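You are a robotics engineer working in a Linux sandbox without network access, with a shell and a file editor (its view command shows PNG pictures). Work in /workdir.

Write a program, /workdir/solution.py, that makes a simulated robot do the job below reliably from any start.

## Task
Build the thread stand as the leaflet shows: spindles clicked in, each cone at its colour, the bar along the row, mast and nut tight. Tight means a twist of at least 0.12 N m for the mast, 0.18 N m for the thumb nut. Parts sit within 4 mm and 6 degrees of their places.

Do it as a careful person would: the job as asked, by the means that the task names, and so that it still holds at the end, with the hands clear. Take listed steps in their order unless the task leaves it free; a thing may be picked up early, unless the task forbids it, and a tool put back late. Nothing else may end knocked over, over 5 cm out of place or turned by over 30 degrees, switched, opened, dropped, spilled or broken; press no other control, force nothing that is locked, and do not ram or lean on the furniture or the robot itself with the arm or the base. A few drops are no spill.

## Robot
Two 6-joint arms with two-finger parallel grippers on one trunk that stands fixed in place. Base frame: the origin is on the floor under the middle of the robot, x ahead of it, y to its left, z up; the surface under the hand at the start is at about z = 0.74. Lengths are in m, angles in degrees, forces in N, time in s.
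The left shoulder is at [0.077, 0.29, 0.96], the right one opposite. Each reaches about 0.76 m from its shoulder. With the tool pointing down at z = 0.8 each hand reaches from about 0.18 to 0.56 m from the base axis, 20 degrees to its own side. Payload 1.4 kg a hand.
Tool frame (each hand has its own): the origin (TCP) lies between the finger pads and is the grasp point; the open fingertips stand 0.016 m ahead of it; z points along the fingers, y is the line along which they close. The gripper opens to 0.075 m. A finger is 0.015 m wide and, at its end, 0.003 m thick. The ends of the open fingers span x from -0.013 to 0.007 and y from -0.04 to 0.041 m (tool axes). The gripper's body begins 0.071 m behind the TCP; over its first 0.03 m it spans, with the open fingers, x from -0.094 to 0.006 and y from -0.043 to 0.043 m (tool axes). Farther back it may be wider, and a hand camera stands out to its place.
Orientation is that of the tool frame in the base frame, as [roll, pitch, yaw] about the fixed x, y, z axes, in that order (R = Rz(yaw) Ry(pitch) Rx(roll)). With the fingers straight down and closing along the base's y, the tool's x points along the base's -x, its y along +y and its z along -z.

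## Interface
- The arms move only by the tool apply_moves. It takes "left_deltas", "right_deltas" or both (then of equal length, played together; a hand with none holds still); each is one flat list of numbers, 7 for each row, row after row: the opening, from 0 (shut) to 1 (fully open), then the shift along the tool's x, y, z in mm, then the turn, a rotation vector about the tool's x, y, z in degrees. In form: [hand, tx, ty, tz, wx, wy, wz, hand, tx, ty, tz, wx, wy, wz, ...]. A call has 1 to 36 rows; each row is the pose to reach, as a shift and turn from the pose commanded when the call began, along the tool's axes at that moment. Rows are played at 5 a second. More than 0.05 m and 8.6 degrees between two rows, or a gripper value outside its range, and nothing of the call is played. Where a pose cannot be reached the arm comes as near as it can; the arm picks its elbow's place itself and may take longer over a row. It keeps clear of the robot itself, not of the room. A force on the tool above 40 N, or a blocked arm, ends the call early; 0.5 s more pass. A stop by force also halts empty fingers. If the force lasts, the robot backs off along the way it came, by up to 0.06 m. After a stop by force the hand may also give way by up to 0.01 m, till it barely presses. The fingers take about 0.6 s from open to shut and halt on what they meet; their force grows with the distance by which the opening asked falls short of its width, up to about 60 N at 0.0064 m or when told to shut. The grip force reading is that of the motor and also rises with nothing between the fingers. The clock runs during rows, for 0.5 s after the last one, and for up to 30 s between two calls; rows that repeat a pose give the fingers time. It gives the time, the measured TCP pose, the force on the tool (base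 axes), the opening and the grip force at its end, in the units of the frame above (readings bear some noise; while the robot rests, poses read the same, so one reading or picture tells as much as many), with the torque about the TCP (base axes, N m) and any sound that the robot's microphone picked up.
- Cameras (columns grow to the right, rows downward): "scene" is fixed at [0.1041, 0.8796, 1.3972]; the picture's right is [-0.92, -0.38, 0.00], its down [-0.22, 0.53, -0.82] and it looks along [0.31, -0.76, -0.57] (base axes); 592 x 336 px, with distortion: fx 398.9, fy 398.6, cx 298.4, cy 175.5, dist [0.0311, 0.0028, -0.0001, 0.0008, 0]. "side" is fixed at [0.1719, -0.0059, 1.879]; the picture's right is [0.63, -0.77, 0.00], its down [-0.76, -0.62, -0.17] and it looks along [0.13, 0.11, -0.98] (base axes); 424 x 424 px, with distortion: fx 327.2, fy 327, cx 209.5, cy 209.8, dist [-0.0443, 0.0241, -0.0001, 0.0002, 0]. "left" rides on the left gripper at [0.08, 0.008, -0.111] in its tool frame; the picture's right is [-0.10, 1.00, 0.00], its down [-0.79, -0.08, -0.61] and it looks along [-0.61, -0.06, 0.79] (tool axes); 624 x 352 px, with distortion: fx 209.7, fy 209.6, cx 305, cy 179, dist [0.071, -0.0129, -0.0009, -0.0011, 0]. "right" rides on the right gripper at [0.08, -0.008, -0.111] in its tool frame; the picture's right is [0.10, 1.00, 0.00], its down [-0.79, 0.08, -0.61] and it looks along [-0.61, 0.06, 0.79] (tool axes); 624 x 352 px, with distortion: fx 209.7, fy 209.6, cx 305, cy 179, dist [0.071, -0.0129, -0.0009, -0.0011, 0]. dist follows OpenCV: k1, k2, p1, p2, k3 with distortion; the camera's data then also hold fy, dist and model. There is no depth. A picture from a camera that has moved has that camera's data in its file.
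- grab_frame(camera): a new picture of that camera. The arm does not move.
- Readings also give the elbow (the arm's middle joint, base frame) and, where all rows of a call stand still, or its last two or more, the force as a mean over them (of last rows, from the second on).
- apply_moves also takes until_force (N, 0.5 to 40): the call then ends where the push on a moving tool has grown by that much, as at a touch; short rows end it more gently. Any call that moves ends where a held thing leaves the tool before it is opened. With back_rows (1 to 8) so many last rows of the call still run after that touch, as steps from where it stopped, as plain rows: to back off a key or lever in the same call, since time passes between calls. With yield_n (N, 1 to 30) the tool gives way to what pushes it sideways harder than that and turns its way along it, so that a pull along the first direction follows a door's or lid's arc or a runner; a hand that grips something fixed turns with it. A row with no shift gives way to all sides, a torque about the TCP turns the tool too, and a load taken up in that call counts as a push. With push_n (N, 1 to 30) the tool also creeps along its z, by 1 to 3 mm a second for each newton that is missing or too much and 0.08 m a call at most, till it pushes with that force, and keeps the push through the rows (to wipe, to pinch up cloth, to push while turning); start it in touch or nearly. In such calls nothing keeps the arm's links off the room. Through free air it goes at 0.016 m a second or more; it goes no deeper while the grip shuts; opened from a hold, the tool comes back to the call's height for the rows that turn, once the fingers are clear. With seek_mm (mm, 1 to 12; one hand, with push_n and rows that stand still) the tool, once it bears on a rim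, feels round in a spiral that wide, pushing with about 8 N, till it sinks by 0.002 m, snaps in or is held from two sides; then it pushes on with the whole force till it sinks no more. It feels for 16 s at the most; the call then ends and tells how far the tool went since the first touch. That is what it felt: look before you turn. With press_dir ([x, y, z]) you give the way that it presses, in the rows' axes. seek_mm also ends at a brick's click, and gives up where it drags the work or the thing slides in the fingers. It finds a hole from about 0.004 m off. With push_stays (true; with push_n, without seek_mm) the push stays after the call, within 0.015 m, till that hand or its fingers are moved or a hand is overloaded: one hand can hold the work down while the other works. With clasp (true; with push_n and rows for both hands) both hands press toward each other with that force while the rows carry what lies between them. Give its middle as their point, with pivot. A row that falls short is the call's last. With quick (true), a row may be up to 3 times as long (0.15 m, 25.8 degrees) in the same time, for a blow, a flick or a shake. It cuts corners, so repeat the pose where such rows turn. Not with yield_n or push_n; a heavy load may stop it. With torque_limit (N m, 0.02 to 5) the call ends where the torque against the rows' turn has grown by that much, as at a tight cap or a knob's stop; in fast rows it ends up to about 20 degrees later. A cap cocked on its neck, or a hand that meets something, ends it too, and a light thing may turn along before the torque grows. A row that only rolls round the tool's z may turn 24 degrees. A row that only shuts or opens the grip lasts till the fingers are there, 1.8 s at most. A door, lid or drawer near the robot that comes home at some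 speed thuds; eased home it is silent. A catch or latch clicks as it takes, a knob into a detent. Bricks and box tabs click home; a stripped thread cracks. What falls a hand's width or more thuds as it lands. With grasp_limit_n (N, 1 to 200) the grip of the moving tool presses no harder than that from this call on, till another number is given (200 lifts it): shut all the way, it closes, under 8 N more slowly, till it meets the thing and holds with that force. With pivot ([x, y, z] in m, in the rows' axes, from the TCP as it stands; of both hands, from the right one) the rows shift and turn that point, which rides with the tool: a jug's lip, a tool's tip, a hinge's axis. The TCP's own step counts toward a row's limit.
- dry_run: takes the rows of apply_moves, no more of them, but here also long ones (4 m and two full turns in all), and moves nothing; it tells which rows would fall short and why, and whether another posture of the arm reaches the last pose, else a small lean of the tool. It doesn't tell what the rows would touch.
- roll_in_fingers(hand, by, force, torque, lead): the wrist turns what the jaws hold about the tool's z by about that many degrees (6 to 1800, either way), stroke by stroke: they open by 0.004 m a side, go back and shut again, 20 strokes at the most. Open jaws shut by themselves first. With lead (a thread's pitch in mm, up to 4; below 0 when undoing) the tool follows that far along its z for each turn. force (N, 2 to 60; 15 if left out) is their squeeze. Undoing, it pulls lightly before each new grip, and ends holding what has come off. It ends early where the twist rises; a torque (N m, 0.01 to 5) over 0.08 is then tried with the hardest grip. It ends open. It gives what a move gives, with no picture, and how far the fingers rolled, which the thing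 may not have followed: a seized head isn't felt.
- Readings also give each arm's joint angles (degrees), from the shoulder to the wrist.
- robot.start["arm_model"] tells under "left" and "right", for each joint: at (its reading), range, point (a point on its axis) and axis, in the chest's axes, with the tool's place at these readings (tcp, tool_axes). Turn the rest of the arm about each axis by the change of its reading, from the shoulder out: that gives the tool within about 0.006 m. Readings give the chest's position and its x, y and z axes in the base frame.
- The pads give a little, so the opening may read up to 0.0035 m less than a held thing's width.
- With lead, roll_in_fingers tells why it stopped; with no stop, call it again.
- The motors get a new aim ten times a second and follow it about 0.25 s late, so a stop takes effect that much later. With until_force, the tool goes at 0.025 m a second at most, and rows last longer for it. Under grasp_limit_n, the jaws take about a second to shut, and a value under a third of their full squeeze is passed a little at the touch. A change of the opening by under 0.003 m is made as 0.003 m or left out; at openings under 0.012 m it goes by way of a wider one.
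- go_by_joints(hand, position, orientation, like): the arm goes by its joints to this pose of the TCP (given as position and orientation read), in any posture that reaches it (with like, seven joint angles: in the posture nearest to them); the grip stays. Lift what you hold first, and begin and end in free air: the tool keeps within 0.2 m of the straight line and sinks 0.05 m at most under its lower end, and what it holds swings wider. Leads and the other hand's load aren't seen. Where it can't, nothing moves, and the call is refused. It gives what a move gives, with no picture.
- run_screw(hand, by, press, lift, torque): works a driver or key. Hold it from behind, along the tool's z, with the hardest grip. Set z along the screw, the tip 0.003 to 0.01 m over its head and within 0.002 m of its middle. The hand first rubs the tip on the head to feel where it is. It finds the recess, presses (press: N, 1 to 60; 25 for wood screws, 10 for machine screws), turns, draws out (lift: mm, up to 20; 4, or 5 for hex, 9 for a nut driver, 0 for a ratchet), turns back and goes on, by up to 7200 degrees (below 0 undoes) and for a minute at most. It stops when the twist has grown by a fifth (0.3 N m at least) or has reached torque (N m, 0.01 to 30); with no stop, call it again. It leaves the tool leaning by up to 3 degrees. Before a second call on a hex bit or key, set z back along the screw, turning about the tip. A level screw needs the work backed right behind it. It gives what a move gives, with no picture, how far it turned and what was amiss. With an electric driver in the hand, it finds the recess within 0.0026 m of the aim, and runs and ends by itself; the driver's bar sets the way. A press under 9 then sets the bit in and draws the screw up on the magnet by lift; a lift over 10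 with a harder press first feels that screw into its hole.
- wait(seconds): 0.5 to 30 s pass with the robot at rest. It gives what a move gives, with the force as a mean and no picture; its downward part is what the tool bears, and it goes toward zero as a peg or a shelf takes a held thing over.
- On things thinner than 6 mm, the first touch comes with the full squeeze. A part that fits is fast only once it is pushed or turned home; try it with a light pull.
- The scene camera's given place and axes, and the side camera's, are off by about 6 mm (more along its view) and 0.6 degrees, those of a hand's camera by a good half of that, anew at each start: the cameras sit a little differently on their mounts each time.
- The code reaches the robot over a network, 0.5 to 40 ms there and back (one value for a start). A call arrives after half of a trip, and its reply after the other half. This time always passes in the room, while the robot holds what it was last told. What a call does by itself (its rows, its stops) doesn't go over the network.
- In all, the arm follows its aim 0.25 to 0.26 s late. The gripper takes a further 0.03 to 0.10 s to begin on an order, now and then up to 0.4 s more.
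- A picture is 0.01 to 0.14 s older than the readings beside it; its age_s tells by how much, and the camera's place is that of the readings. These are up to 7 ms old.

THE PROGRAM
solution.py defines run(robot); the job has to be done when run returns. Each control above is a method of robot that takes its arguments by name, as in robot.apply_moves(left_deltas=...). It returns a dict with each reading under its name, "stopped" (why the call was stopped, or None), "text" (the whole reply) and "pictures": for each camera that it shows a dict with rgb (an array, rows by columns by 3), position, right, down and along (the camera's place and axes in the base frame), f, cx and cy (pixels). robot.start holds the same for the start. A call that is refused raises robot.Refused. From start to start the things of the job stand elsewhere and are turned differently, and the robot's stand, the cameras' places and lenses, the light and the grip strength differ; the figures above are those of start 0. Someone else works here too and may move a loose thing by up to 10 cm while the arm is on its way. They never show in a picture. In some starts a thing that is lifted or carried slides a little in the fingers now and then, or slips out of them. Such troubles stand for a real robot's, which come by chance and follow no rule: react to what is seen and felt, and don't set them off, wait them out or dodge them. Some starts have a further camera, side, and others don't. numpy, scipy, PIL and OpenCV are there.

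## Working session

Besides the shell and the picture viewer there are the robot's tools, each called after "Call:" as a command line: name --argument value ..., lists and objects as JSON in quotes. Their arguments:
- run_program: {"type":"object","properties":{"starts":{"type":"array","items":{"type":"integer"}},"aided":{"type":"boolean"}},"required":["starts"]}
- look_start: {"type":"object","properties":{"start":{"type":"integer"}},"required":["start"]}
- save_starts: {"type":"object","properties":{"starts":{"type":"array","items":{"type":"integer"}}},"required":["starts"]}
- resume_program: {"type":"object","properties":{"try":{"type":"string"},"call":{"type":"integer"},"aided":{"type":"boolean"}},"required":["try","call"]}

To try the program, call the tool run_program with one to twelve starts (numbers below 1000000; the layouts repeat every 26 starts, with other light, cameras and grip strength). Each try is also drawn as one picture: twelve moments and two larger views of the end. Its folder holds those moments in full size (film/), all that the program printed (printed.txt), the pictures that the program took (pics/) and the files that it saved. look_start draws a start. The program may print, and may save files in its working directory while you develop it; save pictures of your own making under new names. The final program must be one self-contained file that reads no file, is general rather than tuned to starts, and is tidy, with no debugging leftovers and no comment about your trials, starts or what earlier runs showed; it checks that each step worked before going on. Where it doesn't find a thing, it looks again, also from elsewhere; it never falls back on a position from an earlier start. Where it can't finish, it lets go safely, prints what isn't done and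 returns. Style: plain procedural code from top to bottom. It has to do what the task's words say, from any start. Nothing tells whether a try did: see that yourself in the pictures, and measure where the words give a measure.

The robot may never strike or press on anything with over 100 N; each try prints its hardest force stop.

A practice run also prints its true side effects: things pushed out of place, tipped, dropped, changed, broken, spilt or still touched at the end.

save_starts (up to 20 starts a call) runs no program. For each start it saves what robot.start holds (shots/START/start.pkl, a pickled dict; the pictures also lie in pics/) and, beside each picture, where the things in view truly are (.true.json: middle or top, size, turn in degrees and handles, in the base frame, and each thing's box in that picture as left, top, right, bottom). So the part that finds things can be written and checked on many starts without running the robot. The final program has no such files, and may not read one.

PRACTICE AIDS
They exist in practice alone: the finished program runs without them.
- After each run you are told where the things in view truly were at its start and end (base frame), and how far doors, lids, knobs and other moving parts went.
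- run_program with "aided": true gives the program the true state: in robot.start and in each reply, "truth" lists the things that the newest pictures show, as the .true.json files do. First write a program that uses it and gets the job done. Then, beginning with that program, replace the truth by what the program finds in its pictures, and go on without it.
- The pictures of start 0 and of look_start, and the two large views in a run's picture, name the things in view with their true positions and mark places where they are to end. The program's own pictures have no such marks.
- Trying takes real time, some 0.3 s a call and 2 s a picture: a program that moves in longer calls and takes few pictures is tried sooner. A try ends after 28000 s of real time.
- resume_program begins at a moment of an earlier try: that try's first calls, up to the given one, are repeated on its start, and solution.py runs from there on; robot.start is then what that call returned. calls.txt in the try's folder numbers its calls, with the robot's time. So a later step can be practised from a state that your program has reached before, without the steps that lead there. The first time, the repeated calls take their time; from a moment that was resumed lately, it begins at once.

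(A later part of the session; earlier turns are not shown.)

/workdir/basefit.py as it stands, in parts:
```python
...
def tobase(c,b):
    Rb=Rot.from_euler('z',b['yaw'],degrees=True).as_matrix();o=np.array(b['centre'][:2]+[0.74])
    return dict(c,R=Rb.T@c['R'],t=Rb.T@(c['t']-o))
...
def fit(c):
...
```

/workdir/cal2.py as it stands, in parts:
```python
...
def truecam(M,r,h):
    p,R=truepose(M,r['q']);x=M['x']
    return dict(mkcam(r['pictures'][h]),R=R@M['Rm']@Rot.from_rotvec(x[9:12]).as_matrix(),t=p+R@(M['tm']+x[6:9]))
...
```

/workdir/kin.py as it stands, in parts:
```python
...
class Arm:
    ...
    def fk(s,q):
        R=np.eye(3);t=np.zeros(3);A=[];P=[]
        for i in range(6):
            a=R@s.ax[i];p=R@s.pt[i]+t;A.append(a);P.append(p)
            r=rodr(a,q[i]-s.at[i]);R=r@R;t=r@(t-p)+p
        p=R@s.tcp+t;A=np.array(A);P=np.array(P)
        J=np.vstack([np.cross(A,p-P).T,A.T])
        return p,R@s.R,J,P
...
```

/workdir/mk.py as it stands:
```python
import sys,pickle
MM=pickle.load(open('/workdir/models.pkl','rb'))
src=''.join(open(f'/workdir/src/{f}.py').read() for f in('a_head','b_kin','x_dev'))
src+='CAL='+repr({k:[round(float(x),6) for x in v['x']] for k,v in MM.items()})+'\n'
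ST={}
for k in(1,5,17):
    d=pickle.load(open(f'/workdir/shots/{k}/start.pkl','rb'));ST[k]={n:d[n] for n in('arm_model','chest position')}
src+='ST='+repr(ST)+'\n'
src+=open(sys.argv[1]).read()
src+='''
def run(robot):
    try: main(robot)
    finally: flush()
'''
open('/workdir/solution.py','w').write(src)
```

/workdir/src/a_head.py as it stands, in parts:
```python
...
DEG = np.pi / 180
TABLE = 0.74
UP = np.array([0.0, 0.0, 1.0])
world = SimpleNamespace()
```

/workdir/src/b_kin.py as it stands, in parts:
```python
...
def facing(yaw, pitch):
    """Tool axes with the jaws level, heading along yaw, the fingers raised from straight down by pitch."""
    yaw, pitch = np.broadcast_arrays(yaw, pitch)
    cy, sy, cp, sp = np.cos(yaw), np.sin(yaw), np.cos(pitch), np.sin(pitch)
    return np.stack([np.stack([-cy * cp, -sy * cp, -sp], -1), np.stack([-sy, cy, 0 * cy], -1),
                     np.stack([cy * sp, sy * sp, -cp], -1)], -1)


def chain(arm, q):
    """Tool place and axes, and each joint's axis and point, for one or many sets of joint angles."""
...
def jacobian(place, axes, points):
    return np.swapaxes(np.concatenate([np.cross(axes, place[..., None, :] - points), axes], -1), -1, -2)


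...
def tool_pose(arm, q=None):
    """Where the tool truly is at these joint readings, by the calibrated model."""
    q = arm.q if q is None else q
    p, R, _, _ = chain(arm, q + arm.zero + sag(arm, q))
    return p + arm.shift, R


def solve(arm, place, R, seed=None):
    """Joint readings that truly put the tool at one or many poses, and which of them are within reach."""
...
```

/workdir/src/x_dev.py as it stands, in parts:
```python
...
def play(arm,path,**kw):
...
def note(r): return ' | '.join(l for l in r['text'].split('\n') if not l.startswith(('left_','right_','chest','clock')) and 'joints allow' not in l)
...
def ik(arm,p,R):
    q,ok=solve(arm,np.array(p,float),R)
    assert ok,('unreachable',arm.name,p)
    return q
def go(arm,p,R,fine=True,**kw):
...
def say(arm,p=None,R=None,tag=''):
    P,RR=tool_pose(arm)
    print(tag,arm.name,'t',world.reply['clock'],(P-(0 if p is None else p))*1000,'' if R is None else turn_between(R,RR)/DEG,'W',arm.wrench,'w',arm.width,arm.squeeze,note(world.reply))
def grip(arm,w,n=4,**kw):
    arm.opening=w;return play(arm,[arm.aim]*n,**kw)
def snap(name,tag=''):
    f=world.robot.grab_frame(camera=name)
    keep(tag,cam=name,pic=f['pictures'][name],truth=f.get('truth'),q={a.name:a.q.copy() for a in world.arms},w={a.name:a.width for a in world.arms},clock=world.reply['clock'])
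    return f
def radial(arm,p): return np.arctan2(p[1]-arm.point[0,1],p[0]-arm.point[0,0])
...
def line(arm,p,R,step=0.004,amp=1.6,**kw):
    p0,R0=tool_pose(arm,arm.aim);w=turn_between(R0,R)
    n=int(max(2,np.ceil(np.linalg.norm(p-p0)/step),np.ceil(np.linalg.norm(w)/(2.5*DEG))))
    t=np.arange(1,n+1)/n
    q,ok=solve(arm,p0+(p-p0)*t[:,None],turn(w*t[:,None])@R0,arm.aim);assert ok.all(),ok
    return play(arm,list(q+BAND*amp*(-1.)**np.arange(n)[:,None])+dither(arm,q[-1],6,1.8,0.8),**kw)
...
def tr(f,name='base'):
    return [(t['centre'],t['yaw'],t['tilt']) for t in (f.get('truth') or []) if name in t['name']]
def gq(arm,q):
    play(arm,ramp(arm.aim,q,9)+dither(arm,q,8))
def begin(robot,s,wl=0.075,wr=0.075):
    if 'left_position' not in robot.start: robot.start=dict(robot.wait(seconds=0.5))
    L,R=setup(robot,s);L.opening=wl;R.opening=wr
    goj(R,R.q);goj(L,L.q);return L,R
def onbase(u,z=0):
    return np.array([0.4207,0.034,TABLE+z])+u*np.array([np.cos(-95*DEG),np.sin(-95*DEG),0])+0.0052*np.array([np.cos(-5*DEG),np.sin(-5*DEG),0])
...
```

```bash
cd /workdir; export OMP_NUM_THREADS=1 OPENBLAS_NUM_THREADS=1; cat > play.py <<'E'
from cal2 import *
np.set_printoptions(precision=2,suppress=True,linewidth=200)
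MM=pickle.load(open('models.pkl','rb'))
for s in(1,5,17):
    L=pickle.load(open(f'runs/023_start{s}/log.pkl','rb'));b=[t for t in L[0][1]['start']['truth'] if 'base' in t['name']][0]
    out={}
    for t,d in L:
        if 'pic' not in d: continue
        q=d['q']['right'];c0=tobase(truecam(MM[s,'right'],dict(q=q,pictures={'right':d['pic']}),'right'),b)
        c,_,_,ok,res=fit(c0);j=int(t)
        Rb=Rot.from_euler('z',b['yaw'],degrees=True).as_matrix()
        w=Rb@Rot.from_matrix(c['R']@c0['R'].T).as_rotvec(degrees=True);ax=MM[s,'right']['A'].fk(q)[2][3:,j]
        P=np.array([0.056,0.005,0.03]);e=((P-c['t'])@c['R']-(P-c0['t'])@c0['R'])*1000
        out.setdefault(j,[]).append((np.degrees(q[j]),w@ax,*e))
    for j,v in out.items():
        v=np.array(v);print(s,'j',j+1,'q',v[:,0]-v[0,0],'\n     err',v[:,1],' pos sd',v[:,2:].std(0))
E
python play.py
```

```text
1 j 5 q [ 0.    0.68  0.11 -0.61  0.36  1.41  0.33 -0.69  0.5   1.61  0.58 -0.52] 
     err [ 0.48  0.47  0.19  0.04  0.5   0.43  0.23  0.06  0.61  0.53  0.04 -0.14]  pos sd [1.02 0.57 0.38]
1 j 1 q [0.   0.41 0.28 0.09 0.55 1.06 0.68 0.26 0.62 1.05 0.66 0.33] 
     err [ 0.01  0.04 -0.26 -0.27  0.11  0.12 -0.3  -0.34  0.21  0.22 -0.55 -0.5 ]  pos sd [1.82 0.62 0.79]
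1 j 6 q [ 0.    1.11  0.42 -0.35  0.86  2.05  0.97  0.15  1.37  2.61  1.46  0.5 ] 
     err [ 0.1   0.2  -0.05 -0.03  0.24  0.3  -0.06 -0.21  0.3   0.28 -0.06 -0.29]  pos sd [0.24 0.18 0.17]
5 j 5 q [ 0.    0.52 -0.1  -0.7   0.32  1.46  0.51 -0.64  0.79  2.09  0.65 -0.72] 
     err [0.21 0.3  0.19 0.12 0.38 0.4  0.18 0.07 0.46 0.42 0.05 0.03]  pos sd [0.92 0.24 0.35]
5 j 1 q [ 0.    0.32  0.07 -0.19  0.39  0.9   0.66  0.23  0.47  0.81  0.59  0.21] 
     err [ 0.12  0.07 -0.25 -0.28  0.11  0.11 -0.26 -0.28  0.09  0.17 -0.28 -0.28]  pos sd [1.26 0.48 0.6 ]
5 j 6 q [ 0.    0.99  0.27 -0.32  0.85  2.05  0.92 -0.09  1.31  2.51  1.22  0.11] 
     err [ 0.06 -0.02 -0.02  0.02  0.19  0.23 -0.06 -0.06  0.12  0.12 -0.08 -0.08]  pos sd [0.43 0.17 0.12]
17 j 5 q [ 0.    0.69  0.21 -0.32  0.84  1.9   0.83 -0.28  1.19  2.63  1.58  0.36] 
     err [ 0.32  0.34  0.14  0.22  0.36  0.37  0.05  0.03  0.43  0.47 -0.01 -0.05]  pos sd [1.13 0.43 0.51]
17 j 1 q [ 0.    0.07 -0.12 -0.25  0.26  0.64  0.36  0.13  0.67  1.39  1.11  0.87] 
     err [ 0.05  0.08 -0.14 -0.21  0.18  0.12 -0.18 -0.2   0.4   0.3  -0.34 -0.45]  pos sd [1.8  0.66 0.9 ]
17 j 6 q [ 0.    1.03  0.21 -0.55  0.51  1.64  0.67 -0.36  0.86  2.15  0.88 -0.39] 
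     err [ 0.01  0.11 -0.03  0.01  0.22  0.19 -0.22 -0.21  0.16  0.3  -0.3  -0.27]  pos sd [0.19 0.18 0.12]
```

```bash
cd /workdir; grep grab runs/019_start1/calls.txt | tail -10 | head -3; cat >> src/x_dev.py <<'E'
BREAK=np.array([0.7,1.65,0.95,1.3,1.15,1.0])*DEG
BIAS=np.array([0,-0.3,0,0,0,0])*DEG
G=np.array([0,0,0.008])
def nudge(arm,change):
    goal=arm.q+change;extra=np.zeros(6)
    for k in range(4):
        left=goal-arm.q;act=(change!=0)&(np.abs(left)>0.12*DEG)
        if not act.any():break
        q0=arm.q.copy();rest=q0+BIAS+np.where(act,left,0)
        play(arm,[rest+np.where(act,np.sign(left)*(BREAK*0.9+extra),0)]*4+[rest])
        extra+=np.where(np.abs(arm.q-q0)<0.4*np.abs(left),0.2*DEG,0)
def jac(arm,P):
    _,_,ax,pt=chain(arm,arm.q+arm.zero);return jacobian(P-arm.shift,ax,pt)[:3]
def peck(arm,off,target,zrim,depth=0.005,tag=''):
    "off: feature in tool frame; target xy; zrim contact height"
    pat=[np.zeros(2)]+[0.0017*np.array([np.cos(a),np.sin(a)]) for a in np.arange(6)*60*DEG]+[0.0032*np.array([np.cos(a),np.sin(a)]) for a in np.arange(12)*30*DEG]
    for k,o in enumerate(pat):
        p,R=tool_pose(arm);P=p+R@off;J=jac(arm,P)
        d=np.linalg.solve(J[:,[3,4,1]],np.r_[target[:2]+o,zrim]-P)
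        nudge(arm,np.array([0,0,0,d[0],d[1],0]))
        p,R=tool_pose(arm);P=p+R@off
        t=arm.q+BIAS;t[1]+=(zrim-depth-P[2])/J[2,1]+BREAK[1];t0=arm.q+BIAS;t0[1]+=BREAK[1]*0.8
        play(arm,[t0+(t-t0)*i/5 for i in range(6)]+[t]*3)
        p,R=tool_pose(arm);P=p+R@off
        print(tag,'peck',k,(P-np.r_[target[:2],zrim])*1000,arm.wrench[:3],note(world.reply))
        if k<3: snap(arm.name,tag+' peck')
        if P[2]<zrim-depth*0.6:return True
        nudge(arm,np.array([0,(zrim+0.002-P[2])/J[2,1],0,0,0,0]))
def tcp(P,pit,Rt):
    "P: point on the part's axis at the height of the lowest fingertip corner"
    g=Rt@G;return np.r_[P[:2]-g[:2],P[2]+0.0162*np.cos(pit)+0.0057*np.sin(pit)]
def pick(arm,P,yaw,pit,tip,w,tag,**kw):
    Rt=facing(yaw,pit);p=tcp(P+tip*UP,pit,Rt);arm.opening=w
    gq(arm,ik(arm,p+0.1*UP,Rt));go(arm,p+0.04*UP,Rt);snap(arm.name,tag+' pre');line(arm,p+0.004*UP,Rt);go(arm,p,Rt);snap(arm.name,tag+' at')
    grip(arm,0,8,**kw);say(arm,p,Rt,'shut');snap(arm.name,tag+' shut')
    p,Rt=tool_pose(arm);off=Rt.T@(P-p)
    line(arm,p+0.05*UP,Rt,step=0.006);snap(arm.name,tag+' up');return off
E
cat > e9.py <<'E'
def main(robot):
    L,R=begin(robot,1,wr=0.02)
    S=onbase(0.14);pit=30*DEG;Rp=facing(40*DEG,pit)
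    for tag,P,tip,w,seat in(('dish',np.array([0.452,-0.289,TABLE]),0.006,0.04,0.033),('adapter',np.array([0.537,-0.014,TABLE]),0.022,0.05,0.048)):
        p,Rt=tool_pose(R);line(R,np.r_[p[:2]+[0.02,-0.05],0.93],Rt,step=0.02)
        if tag=='adapter':
            gq(R,ik(R,[0.55,-0.15,0.96],facing(20*DEG,35*DEG)));pit=35*DEG;Rp=facing(40*DEG,pit)
        off=pick(R,P,radial(R,P)+(15*DEG if tag=='adapter' else 0),pit,tip,w,tag)
        p,Rt=tool_pose(R);line(R,np.r_[p[:2],0.92],Rt,step=0.01)
        line(R,S+0.14*UP-Rp@off,Rp,step=0.02);go(R,S+0.12*UP-Rp@off,Rp);snap('right',tag+' over');print(tr(snap('left',tag),tag)[:2],S)
        if not peck(R,off,S,TABLE+0.117,0.008,tag):return
        for z in(0.09,0.07,0.06,seat+0.005,seat-0.003):
            line(R,S+z*UP-Rp@off,Rp);say(R,S+z*UP-Rp@off,Rp,z)
        snap('right',tag+' seated');grip(R,R.width+0.012);line(R,S+0.14*UP-Rp@off,Rp);print(tr(snap('right',tag+' off'),tag),tr(snap('left',tag),'base'))
E
python mk.py e9.py
```

```text
239 672.4 s grab_frame
245 691.6 s grab_frame
251 708.0 s grab_frame
```

```bash
cd /workdir && ls && cat src/a_head.py src/b_kin.py && cat e9.py
```

```text
basefit.py
brief.sh
cal.pkl
cal2.py
calfit.py
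cam.py
carve.py
crop.py
e1.py
e2.py
e3.py
e4.py
e5.py
e6.py
e7.py
e8.py
e9.py
fing.pkl
fing.py
hull0.npy
hull1.npy
kin.py
lay.py
lib0.py
lib1.py
meas.py
mk.py
models.pkl
mont.py
pics
plan.py
play.py
runs
shots
show.py
solution.py
src
start0
stiff.py
v
"""Assembles the thread stand: mast, spindles, dishes, adapters, cones, guide bar and thumb nut."""
from types import SimpleNamespace

import cv2
import numpy as np
from scipy.optimize import least_squares
from scipy.spatial.transform import Rotation

MM = 0.001
DEG = np.pi / 180
TABLE = 0.74
UP = np.array([0.0, 0.0, 1.0])

world = SimpleNamespace()


# ---------------------------------------------------------------- kinematics

JOINTS = [0, 1, 3, 4, 5, 6]
FLEX = np.array([0, 0.11, 0.11, 0.55, 0.8, 0]) * DEG
LINK_MASS = [1.2, 1.0, 0.4, 0.4, 0.7]


def unit(v):
    return v / (np.linalg.norm(v, axis=-1, keepdims=True) + 1e-12)


def apply(R, v):
    return np.einsum('...ij,...j->...i', R, v)


def turn(vector):
    return Rotation.from_rotvec(vector).as_matrix()


def turn_between(R, target):
    return Rotation.from_matrix(target @ np.swapaxes(R, -1, -2)).as_rotvec()


def facing(yaw, pitch):
    """Tool axes with the jaws level, heading along yaw, the fingers raised from straight down by pitch."""
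    yaw, pitch = np.broadcast_arrays(yaw, pitch)
    cy, sy, cp, sp = np.cos(yaw), np.sin(yaw), np.cos(pitch), np.sin(pitch)
    return np.stack([np.stack([-cy * cp, -sy * cp, -sp], -1), np.stack([-sy, cy, 0 * cy], -1),
                     np.stack([cy * sp, sy * sp, -cp], -1)], -1)


def chain(arm, q):
    """Tool place and axes, and each joint's axis and point, for one or many sets of joint angles."""
    q = np.asarray(q)
    R = np.broadcast_to(np.eye(3), q.shape[:-1] + (3, 3))
    t = np.zeros(q.shape[:-1] + (3,))
    sine, versine = np.sin(q - arm.at)[..., None, None], 1 - np.cos(q - arm.at)[..., None, None]
    axes, points = [], []
    for j in range(6):
        axes.append(R @ arm.axis[j])
        points.append(R @ arm.point[j] + t)
        R = R @ (np.eye(3) + sine[..., j, :, :] * arm.skew[j] + versine[..., j, :, :] * arm.skew2[j])
        t = points[j] - R @ arm.point[j]
    return R @ arm.tcp + t, R @ arm.tool, np.stack(axes, -2), np.stack(points, -2)


def jacobian(place, axes, points):
    return np.swapaxes(np.concatenate([np.cross(axes, place[..., None, :] - points), axes], -1), -1, -2)


def sag(arm, q):
    """How far the joints bend beyond their readings under the arm's own weight."""
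    p, R, axes, points = chain(arm, q)
    middles = [(points[..., 1, :] + points[..., 2, :]) / 2, (points[..., 2, :] + points[..., 3, :]) / 2,
               points[..., 4, :], points[..., 5, :], p + R @ [-0.04, 0, -0.1]]
    torque = np.zeros(np.shape(q))
    for k, (middle, mass) in enumerate(zip(middles, LINK_MASS)):
        lever = np.cross(middle[..., None, :] - points, -9.81 * mass * UP)
        torque[..., :k + 2] += (axes * lever).sum(-1)[..., :k + 2]
    return FLEX * torque


def tool_pose(arm, q=None):
    """Where the tool truly is at these joint readings, by the calibrated model."""
    q = arm.q if q is None else q
    p, R, _, _ = chain(arm, q + arm.zero + sag(arm, q))
    return p + arm.shift, R


def solve(arm, place, R, seed=None):
    """Joint readings that truly put the tool at one or many poses, and which of them are within reach."""
    shape = np.broadcast_shapes(np.shape(place)[:-1], np.shape(R)[:-2])
    place = np.broadcast_to(place - arm.shift, shape + (3,)).reshape(-1, 3)
    R = np.broadcast_to(R, shape + (3, 3)).reshape(-1, 3, 3)
    if seed is None:
        wrist = place - 0.15 * R[:, :, 2] - arm.point[0]
        seed = np.tile(np.array([0, 30, 85, 45, 90, 0]) * DEG, (len(place), 1))
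        seed[:, 0] = np.arctan2(wrist[:, 1], wrist[:, 0]) * np.sign(arm.axis[0, 2])
    else:
        seed = np.broadcast_to(seed + arm.zero, shape + (6,)).reshape(-1, 6)
    q = seed.copy()
    weight = np.array([1, 1, 1, 0.2, 0.2, 0.2])
    miss = np.ones(len(q))
    busy = np.arange(len(q))
    for _ in range(22):
        p, axes_now, axes, points = chain(arm, q[busy])
        error = np.concatenate([place[busy] - p, turn_between(axes_now, R[busy])], -1) * weight
        miss[busy] = np.linalg.norm(error, axis=1)
        going = miss[busy] > 2e-5
        if not going.any():
            break
        J = (jacobian(p, axes, points) * weight[:, None])[going]
        Jt = np.swapaxes(J, 1, 2)
        step = np.linalg.solve(Jt @ J + 5e-5 * np.eye(6), Jt @ error[going][..., None])[..., 0]
        busy = busy[going]
        q[busy] += step * np.minimum(1, 0.5 / np.abs(step).max(1, keepdims=True))
        q[busy] = np.clip(q[busy], arm.low - 0.1, arm.high + 0.1)
    q = q - arm.zero
    q = q - sag(arm, q - sag(arm, q))
    ok = (miss < 2e-4) & (q > arm.low).all(1) & (q < arm.high).all(1)
    return q.reshape(shape + (6,)), ok.reshape(shape)


def make_arm(name):
    start = world.robot.start
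    model = start['arm_model'][name]
    chest = np.array(start['chest position'])
    axis = unit(np.array(model['axis'], float)[JOINTS])
    skew = np.array([np.cross(np.eye(3), a) for a in axis])
    limits = np.array(model['range'])[JOINTS] * DEG
    left, _, right = np.linalg.svd(np.array(model['tool_axes']).T)
    arm = SimpleNamespace(
        name=name, at=np.array(model['at'])[JOINTS] * DEG, axis=axis, skew=skew, skew2=skew @ skew,
        point=np.array(model['point'])[JOINTS] + chest, tcp=np.array(model['tcp']) + chest, tool=left @ right,
        low=limits[:, 0] + 5 * DEG, high=limits[:, 1] - 5 * DEG, zero=np.zeros(6), shift=np.zeros(3),
        opening=0.075, load=None)
    arm.high[2] = min(arm.high[2], 170 * DEG)
    take_readings(arm, start)
    arm.aim = arm.q.copy()
    return arm


def take_readings(arm, reply):
    """Keeps the arm's readings; the joint angles are sharpened with the finer reading of the pose."""
    read = np.array(reply[arm.name + '_joint angles'])[JOINTS] * DEG
    R_read = Rotation.from_euler('xyz', reply[arm.name + '_orientation'], degrees=True).as_matrix()
    p, R, axes, points = chain(arm, read)
    J = jacobian(p, axes, points)
    weight = np.array([10, 10, 10, 1, 1, 1.0])
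    error = np.r_[reply[arm.name + '_position'] - p, turn_between(R, R_read)]
    arm.q = read + np.linalg.lstsq(np.vstack([J * weight[:, None], np.eye(6)]),
                                   np.r_[error * weight, np.zeros(6)], rcond=None)[0]
    arm.wrench = np.r_[reply[arm.name + '_wrist_force'], reply[arm.name + '_moment']]
    arm.torque = J.T @ arm.wrench
    arm.width = reply[arm.name + '_width']
    arm.squeeze = reply[arm.name + '_finger_force']
def main(robot):
    L,R=begin(robot,1,wr=0.02)
    S=onbase(0.14);pit=30*DEG;Rp=facing(40*DEG,pit)
    for tag,P,tip,w,seat in(('dish',np.array([0.452,-0.289,TABLE]),0.006,0.04,0.033),('adapter',np.array([0.537,-0.014,TABLE]),0.022,0.05,0.048)):
        p,Rt=tool_pose(R);line(R,np.r_[p[:2]+[0.02,-0.05],0.93],Rt,step=0.02)
        if tag=='adapter':
            gq(R,ik(R,[0.55,-0.15,0.96],facing(20*DEG,35*DEG)));pit=35*DEG;Rp=facing(40*DEG,pit)
        off=pick(R,P,radial(R,P)+(15*DEG if tag=='adapter' else 0),pit,tip,w,tag)
        p,Rt=tool_pose(R);line(R,np.r_[p[:2],0.92],Rt,step=0.01)
        line(R,S+0.14*UP-Rp@off,Rp,step=0.02);go(R,S+0.12*UP-Rp@off,Rp);snap('right',tag+' over');print(tr(snap('left',tag),tag)[:2],S)
        if not peck(R,off,S,TABLE+0.117,0.008,tag):return
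        for z in(0.09,0.07,0.06,seat+0.005,seat-0.003):
            line(R,S+z*UP-Rp@off,Rp);say(R,S+z*UP-Rp@off,Rp,z)
        snap('right',tag+' seated');grip(R,R.width+0.012);line(R,S+0.14*UP-Rp@off,Rp);print(tr(snap('right',tag+' off'),tag),tr(snap('left',tag),'base'))
```

```bash
cd /workdir && cat src/x_dev.py mk.py
```

```text
import pickle,time
np.set_printoptions(precision=2,suppress=True,linewidth=170)
LOG=[]
BAND=np.array([0.35,1.3,-0.9,1.5,1.0,0.9])*DEG
def keep(tag,**d):
    LOG.append((tag,d))
def flush():
    pickle.dump(LOG,open('log.pkl','wb'))
def rd(r):
    for a in world.arms: take_readings(a,r)
    world.reply=r
    return r
def goj(arm,q):
    p,R,_,_=chain(arm,q)
    r=world.robot.go_by_joints(hand=arm.name,position=p.tolist(),orientation=Rotation.from_matrix(R).as_euler('xyz',degrees=True).tolist())
    arm.aim=q.copy();return rd(r)
def play(arm,path,**kw):
    out=[];last=arm.aim
    for q in path:
        p,R,_,_=chain(arm,np.array([last,q]))
        n=int(max(1,np.ceil(np.linalg.norm(p[1]-p[0])/0.048),np.ceil(np.linalg.norm(turn_between(R[0],R[1]))/(8.4*DEG))))
        out+=[last+(q-last)*(i+1)/n for i in range(n)];last=q
    while out:
        part,out=np.array(out[:36]),out[36:]
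        p0,R0,_,_=chain(arm,arm.aim);p,R,_,_=chain(arm,part)
        rows=np.c_[np.full(len(part),arm.opening/0.075),(p-p0)@R0*1000,Rotation.from_matrix(R0.T@R).as_rotvec(degrees=True)]
        r=rd(world.robot.apply_moves(**{arm.name+'_deltas':rows.ravel().tolist()},**kw));arm.aim=part[-1]
        if r['stopped'] or 'reach' in r['text']: print('!!',r['stopped'],note(r));break
    return r
def note(r): return ' | '.join(l for l in r['text'].split('\n') if not l.startswith(('left_','right_','chest','clock')) and 'joints allow' not in l)
def dither(arm,q,n=12,a0=2.2,a1=0.8):
    J=jacobian(*[chain(arm,q)[i] for i in(0,2,3)]);amax=4.1*DEG/np.linalg.norm(J[3:]@BAND)
    return [q+BAND*min(a,amax)*(-1)**i for i,a in enumerate(np.linspace(a0,a1,n))]+[q]
def ramp(a,b,step=5):
    n=int(np.ceil(np.abs(b-a).sum()/(step*DEG)))+1
    return [a+(b-a)*(i+1)/n for i in range(n)]
def ik(arm,p,R):
    q,ok=solve(arm,np.array(p,float),R)
    assert ok,('unreachable',arm.name,p)
    return q
def go(arm,p,R,fine=True,**kw):
    q=ik(arm,p,R)
    play(arm,ramp(arm.aim,q)+(dither(arm,q) if fine else []),**kw)
    if fine:
        off=np.zeros(6)
        for k in range(3):
            if np.linalg.norm(tool_pose(arm)[0]-p)<0.8*MM:break
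            off+=(q-arm.q)*0.8
            play(arm,dither(arm,q+off,10))
    say(arm,p,R)
def say(arm,p=None,R=None,tag=''):
    P,RR=tool_pose(arm)
    print(tag,arm.name,'t',world.reply['clock'],(P-(0 if p is None else p))*1000,'' if R is None else turn_between(R,RR)/DEG,'W',arm.wrench,'w',arm.width,arm.squeeze,note(world.reply))
def grip(arm,w,n=4,**kw):
    arm.opening=w;return play(arm,[arm.aim]*n,**kw)
def snap(name,tag=''):
    f=world.robot.grab_frame(camera=name)
    keep(tag,cam=name,pic=f['pictures'][name],truth=f.get('truth'),q={a.name:a.q.copy() for a in world.arms},w={a.name:a.width for a in world.arms},clock=world.reply['clock'])
    return f
def radial(arm,p): return np.arctan2(p[1]-arm.point[0,1],p[0]-arm.point[0,0])
def setup(robot,s):
    if 'arm_model' not in robot.start: robot.start.update(ST[s])
    world.robot=robot;world.arms=L,R=make_arm('left'),make_arm('right');world.reply=robot.start
    keep('start',start=robot.start)
    for a in world.arms:
        x=np.array(CAL[s,a.name]);a.zero=x[:6];a.shift=x[13:]
    return L,R
def aimcam(arm,target,cam,tag=''):
    "put this arm's camera at cam looking at target"
    d=np.array(target)-cam;yaw=np.arctan2(d[1],d[0]);pitch=np.arctan2(np.hypot(d[0],d[1]),-d[2])-22*DEG
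    R=facing(yaw,pitch);p=np.array(cam)-R@[0.08,0,-0.111]
    go(arm,p,R,fine=False);play(arm,dither(arm,arm.aim))
def line(arm,p,R,step=0.004,amp=1.6,**kw):
    p0,R0=tool_pose(arm,arm.aim);w=turn_between(R0,R)
    n=int(max(2,np.ceil(np.linalg.norm(p-p0)/step),np.ceil(np.linalg.norm(w)/(2.5*DEG))))
    t=np.arange(1,n+1)/n
    q,ok=solve(arm,p0+(p-p0)*t[:,None],turn(w*t[:,None])@R0,arm.aim);assert ok.all(),ok
    return play(arm,list(q+BAND*amp*(-1.)**np.arange(n)[:,None])+dither(arm,q[-1],6,1.8,0.8),**kw)
KP=np.array([80,80,80,18,18,18.])
def lean(arm,q,F,M=(0,0,0)):
    pp,_,ax,pt=chain(arm,q);return q+jacobian(pp,ax,pt).T@np.r_[F,M]/KP

def arc(arm,c,y0,y1,pit,dz=0,step=4,amp=1.6,F=0,**kw):
    n=int(np.ceil(abs(y1-y0)/(step*DEG)));t=np.arange(1,n+1)/n
    q,ok=solve(arm,c+UP*dz*t[:,None],facing(y0+(y1-y0)*t,pit));assert ok.all(),ok
    q=np.array([lean(arm,x,-F*UP) for x in q])
    return play(arm,list(q+BAND*amp*(-1.)**np.arange(n)[:,None])+dither(arm,q[-1],6,1.8,0.8),**kw)
def tr(f,name='base'):
    return [(t['centre'],t['yaw'],t['tilt']) for t in (f.get('truth') or []) if name in t['name']]
def gq(arm,q):
    play(arm,ramp(arm.aim,q,9)+dither(arm,q,8))
def begin(robot,s,wl=0.075,wr=0.075):
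    if 'left_position' not in robot.start: robot.start=dict(robot.wait(seconds=0.5))
    L,R=setup(robot,s);L.opening=wl;R.opening=wr
    goj(R,R.q);goj(L,L.q);return L,R
def onbase(u,z=0):
    return np.array([0.4207,0.034,TABLE+z])+u*np.array([np.cos(-95*DEG),np.sin(-95*DEG),0])+0.0052*np.array([np.cos(-5*DEG),np.sin(-5*DEG),0])
def push(arm,q,F,n=6,amp=1.5):
    t=lean(arm,q,-F*UP);return play(arm,ramp(arm.aim,t,3)+dither(arm,t,n,amp,0.8))
def spiral(arm,p,R,rad,F,n=34,per=8,amp=1.3):
    k=np.arange(n);r=rad*np.minimum(1,(k+3)/n*1.15);a=k*2*np.pi/per
    q,ok=solve(arm,p+np.c_[r*np.cos(a),r*np.sin(a),0*r],R,arm.aim)
    q=np.array([lean(arm,x,-F*UP) for x in q])
    q0=lean(arm,ik(arm,p,R),-F*UP)
    return play(arm,list(q+BAND*amp*(-1.)**k[:,None])+[q0,q0])
BREAK=np.array([0.7,1.65,0.95,1.3,1.15,1.0])*DEG
BIAS=np.array([0,-0.3,0,0,0,0])*DEG
G=np.array([0,0,0.008])
def nudge(arm,change):
    goal=arm.q+change;extra=np.zeros(6)
    for k in range(4):
        left=goal-arm.q;act=(change!=0)&(np.abs(left)>0.12*DEG)
        if not act.any():break
        q0=arm.q.copy();rest=q0+BIAS+np.where(act,left,0)
        play(arm,[rest+np.where(act,np.sign(left)*(BREAK*0.9+extra),0)]*4+[rest])
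        extra+=np.where(np.abs(arm.q-q0)<0.4*np.abs(left),0.2*DEG,0)
def jac(arm,P):
    _,_,ax,pt=chain(arm,arm.q+arm.zero);return jacobian(P-arm.shift,ax,pt)[:3]
def peck(arm,off,target,zrim,depth=0.005,tag=''):
    "off: feature in tool frame; target xy; zrim contact height"
    pat=[np.zeros(2)]+[0.0017*np.array([np.cos(a),np.sin(a)]) for a in np.arange(6)*60*DEG]+[0.0032*np.array([np.cos(a),np.sin(a)]) for a in np.arange(12)*30*DEG]
    for k,o in enumerate(pat):
        p,R=tool_pose(arm);P=p+R@off;J=jac(arm,P)
        d=np.linalg.solve(J[:,[3,4,1]],np.r_[target[:2]+o,zrim]-P)
        nudge(arm,np.array([0,0,0,d[0],d[1],0]))
        p,R=tool_pose(arm);P=p+R@off
        t=arm.q+BIAS;t[1]+=(zrim-depth-P[2])/J[2,1]+BREAK[1];t0=arm.q+BIAS;t0[1]+=BREAK[1]*0.8
        play(arm,[t0+(t-t0)*i/5 for i in range(6)]+[t]*3)
        p,R=tool_pose(arm);P=p+R@off
        print(tag,'peck',k,(P-np.r_[target[:2],zrim])*1000,arm.wrench[:3],note(world.reply))
        if k<3: snap(arm.name,tag+' peck')
        if P[2]<zrim-depth*0.6:return True
        nudge(arm,np.array([0,(zrim+0.002-P[2])/J[2,1],0,0,0,0]))
def tcp(P,pit,Rt):
    "P: point on the part's axis at the height of the lowest fingertip corner"
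    g=Rt@G;return np.r_[P[:2]-g[:2],P[2]+0.0162*np.cos(pit)+0.0057*np.sin(pit)]
def pick(arm,P,yaw,pit,tip,w,tag,**kw):
    Rt=facing(yaw,pit);p=tcp(P+tip*UP,pit,Rt);arm.opening=w
    gq(arm,ik(arm,p+0.1*UP,Rt));go(arm,p+0.04*UP,Rt);snap(arm.name,tag+' pre');line(arm,p+0.004*UP,Rt);go(arm,p,Rt);snap(arm.name,tag+' at')
    grip(arm,0,8,**kw);say(arm,p,Rt,'shut');snap(arm.name,tag+' shut')
    p,Rt=tool_pose(arm);off=Rt.T@(P-p)
    line(arm,p+0.05*UP,Rt,step=0.006);snap(arm.name,tag+' up');return off
import sys,pickle
MM=pickle.load(open('/workdir/models.pkl','rb'))
src=''.join(open(f'/workdir/src/{f}.py').read() for f in('a_head','b_kin','x_dev'))
src+='CAL='+repr({k:[round(float(x),6) for x in v['x']] for k,v in MM.items()})+'\n'
ST={}
for k in(1,5,17):
    d=pickle.load(open(f'/workdir/shots/{k}/start.pkl','rb'));ST[k]={n:d[n] for n in('arm_model','chest position')}
src+='ST='+repr(ST)+'\n'
src+=open(sys.argv[1]).read()
src+='''
def run(robot):
    try: main(robot)
    finally: flush()
'''
open('/workdir/solution.py','w').write(src)
```

Call:
resume_program --try "019_start1" --call 239 --aided true

```text
start 1: the program ran to its end; ended at 868 s after 83 calls; force stops 1, the hardest at 42 N; side effects: none; picture: runs/024_start1/film.png
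truly, at the start (base frame, m): thread stand base middle [0.42, 0.034, 0.755], turned -95.0 degrees; cone dish middle [0.612, -0.39, 0.747], turned -3.0 degrees; cone adapter middle [0.49, 0.332, 0.761], turned 42.0 degrees; yellow thread cone middle [0.413, 0.294, 0.796], turned -100.0 degrees; cone dish middle [0.452, -0.289, 0.747], turned 85.0 degrees; cone adapter middle [0.559, 0.234, 0.761], turned 79.0 degrees; orange thread cone middle [0.3, 0.273, 0.796], turned -170.0 degrees; cone dish middle [0.292, -0.207, 0.747], turned -73.0 degrees; cone adapter middle [0.571, 0.159, 0.761], turned -15.0 degrees; teal thread cone middle [0.453, 0.437, 0.796], turned -162.0 degrees; cone dish middle [0.296, -0.322, 0.747], turned -163.0 degrees; cone adapter middle [0.537, -0.014, 0.761], turned -90.0 degrees; purple thread cone middle [0.317, 0.444, 0.796], turned -152.0 degrees; thread guide bar middle [0.294, 0.025, 0.758], turned -78.0 degrees; spindle middle [0.545, -0.088, 0.799], turned -88.0 degrees; spindle middle [0.547, -0.133, 0.799], turned -88.0 degrees
truly, at the end (base frame, m): thread stand base middle [0.421, 0.034, 0.755], turned -95.0 degrees; cone dish middle [0.612, -0.39, 0.747], turned -3.0 degrees; cone adapter middle [0.49, 0.332, 0.761], turned 42.0 degrees; yellow thread cone middle [0.413, 0.294, 0.796], turned -100.0 degrees; cone dish middle [0.413, -0.106, 0.781], turned 102.0 degrees; cone adapter middle [0.559, 0.234, 0.761], turned 79.0 degrees; orange thread cone middle [0.3, 0.273, 0.796], turned -170.0 degrees; cone dish middle [0.292, -0.207, 0.747], turned -73.0 degrees; cone adapter middle [0.571, 0.159, 0.761], turned -15.0 degrees; teal thread cone middle [0.453, 0.437, 0.796], turned -162.0 degrees; cone dish middle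 [0.296, -0.322, 0.747], turned -163.0 degrees; cone adapter middle [0.413, -0.105, 0.809], turned -107.0 degrees; purple thread cone middle [0.317, 0.444, 0.796], turned -152.0 degrees; thread guide bar middle [0.294, 0.025, 0.758], turned -78.0 degrees; spindle middle [0.545, -0.088, 0.799], turned -89.0 degrees; spindle middle [0.546, -0.133, 0.799], turned -89.0 degrees
 in row 8 (right hand): the force on the tool passed its limit at 42 N (the readings are from after the stop); the commanded pose is now the measured one
0.038 right t 750.6 [ 2.04  2.31 67.16] [ 2.66 -2.34 -0.67] W [-2.9  -2.6   8.7   0.08 -0.08 -0.01] w 0.0174 59.2 stops so far: 1, the hardest at 42 N | stopped in row 8 (right hand): the force on the tool passed its limit at 42 N (the readings are from after the stop); the commanded pose is now the measured one
0.030000000000000002 right t 752.9 [ 1.94  2.33 74.78] [ 2.7  -2.29 -0.74] W [-4.8  -2.9  10.5   0.    0.1  -0.01] w 0.0174 59.1 stops so far: 1, the hardest at 42 N
[([0.612, -0.39, 0.747], -3.0, 0), ([0.413, -0.106, 0.781], 102.0, 0), ([0.292, -0.207, 0.747], -73.0, 0), ([0.296, -0.322, 0.747], -163.0, 0)] [([0.421, 0.034, 0.755], -95.0, 0)]
 right t 786.0 [ 0.01  0.44 -0.77] [0.08 0.   0.1 ] W [-1.2  -0.7  -0.4   0.05  0.03  0.01] w 0.0504 0.0 stops so far: 1, the hardest at 42 N
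 right t 801.7 [-3.44 -1.42 -2.28] [-0.06  0.24 -0.02] W [-1.8  -0.8   0.2   0.02  0.03 -0.02] w 0.0504 0.2 stops so far: 1, the hardest at 42 N
shut right t 804.3 [-3.36 -1.31 -2.19] [-0.05  0.21  0.03] W [-1.3  -0.6   0.3   0.01  0.02 -0.01] w 0.0298 58.6 stops so far: 1, the hardest at 42 N
 right t 830.5 [-1.98 -0.43 -0.56] [-0.14  0.13  0.03] W [ 0.    0.3  -0.1   0.01  0.02  0.01] w 0.0294 59.3 stops so far: 1, the hardest at 42 N
[([0.49, 0.332, 0.761], 42.0, 0), ([0.559, 0.234, 0.761], 79.0, 0)] [ 0.41 -0.11  0.74]
adapter peck 0 [ 85.42  20.18 -35.05] [ 0.2 -0.6  1.4] stops so far: 1, the hardest at 42 N
0.09 right t 849.4 [-0.19 -1.77 55.31] [ 1.78 -1.23 -0.92] W [ 0.5   0.7  -0.1   0.    0.03 -0.04] w 0.029 58.6 stops so far: 1, the hardest at 42 N
0.07 right t 852.4 [-0.1  -1.73 54.94] [ 1.48 -0.82 -1.12] W [ 1.9   0.4   0.1  -0.03  0.01  0.01] w 0.029 59.2 stops so far: 1, the hardest at 42 N
0.06 right t 855.0 [-0.18 -1.13 56.6 ] [ 1.57 -0.96 -1.03] W [ 1.7   1.1   0.2  -0.01  0.09 -0.05] w 0.029 58.6 stops so far: 1, the hardest at 42 N
0.053 right t 857.4 [ 0.59 -1.3  62.57] [ 1.8  -1.58 -1.  ] W [-0.3  -1.2   3.2  -0.03  0.06 -0.01] w 0.029 59.0 stops so far: 1, the hardest at 42 N
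0.045 right t 859.7 [ 0.85 -0.89 69.84] [ 2.06 -2.04 -0.96] W [-2.2  -1.    6.2  -0.14  0.13  0.  ] w 0.029 59.0 stops so far: 1, the hardest at 42 N
[([0.49, 0.332, 0.761], 42.0, 0), ([0.559, 0.234, 0.761], 79.0, 0), ([0.571, 0.159, 0.761], -15.0, 0), ([0.413, -0.105, 0.809], -107.0, 0)] [([0.421, 0.034, 0.755], -95.0, 0)]
```

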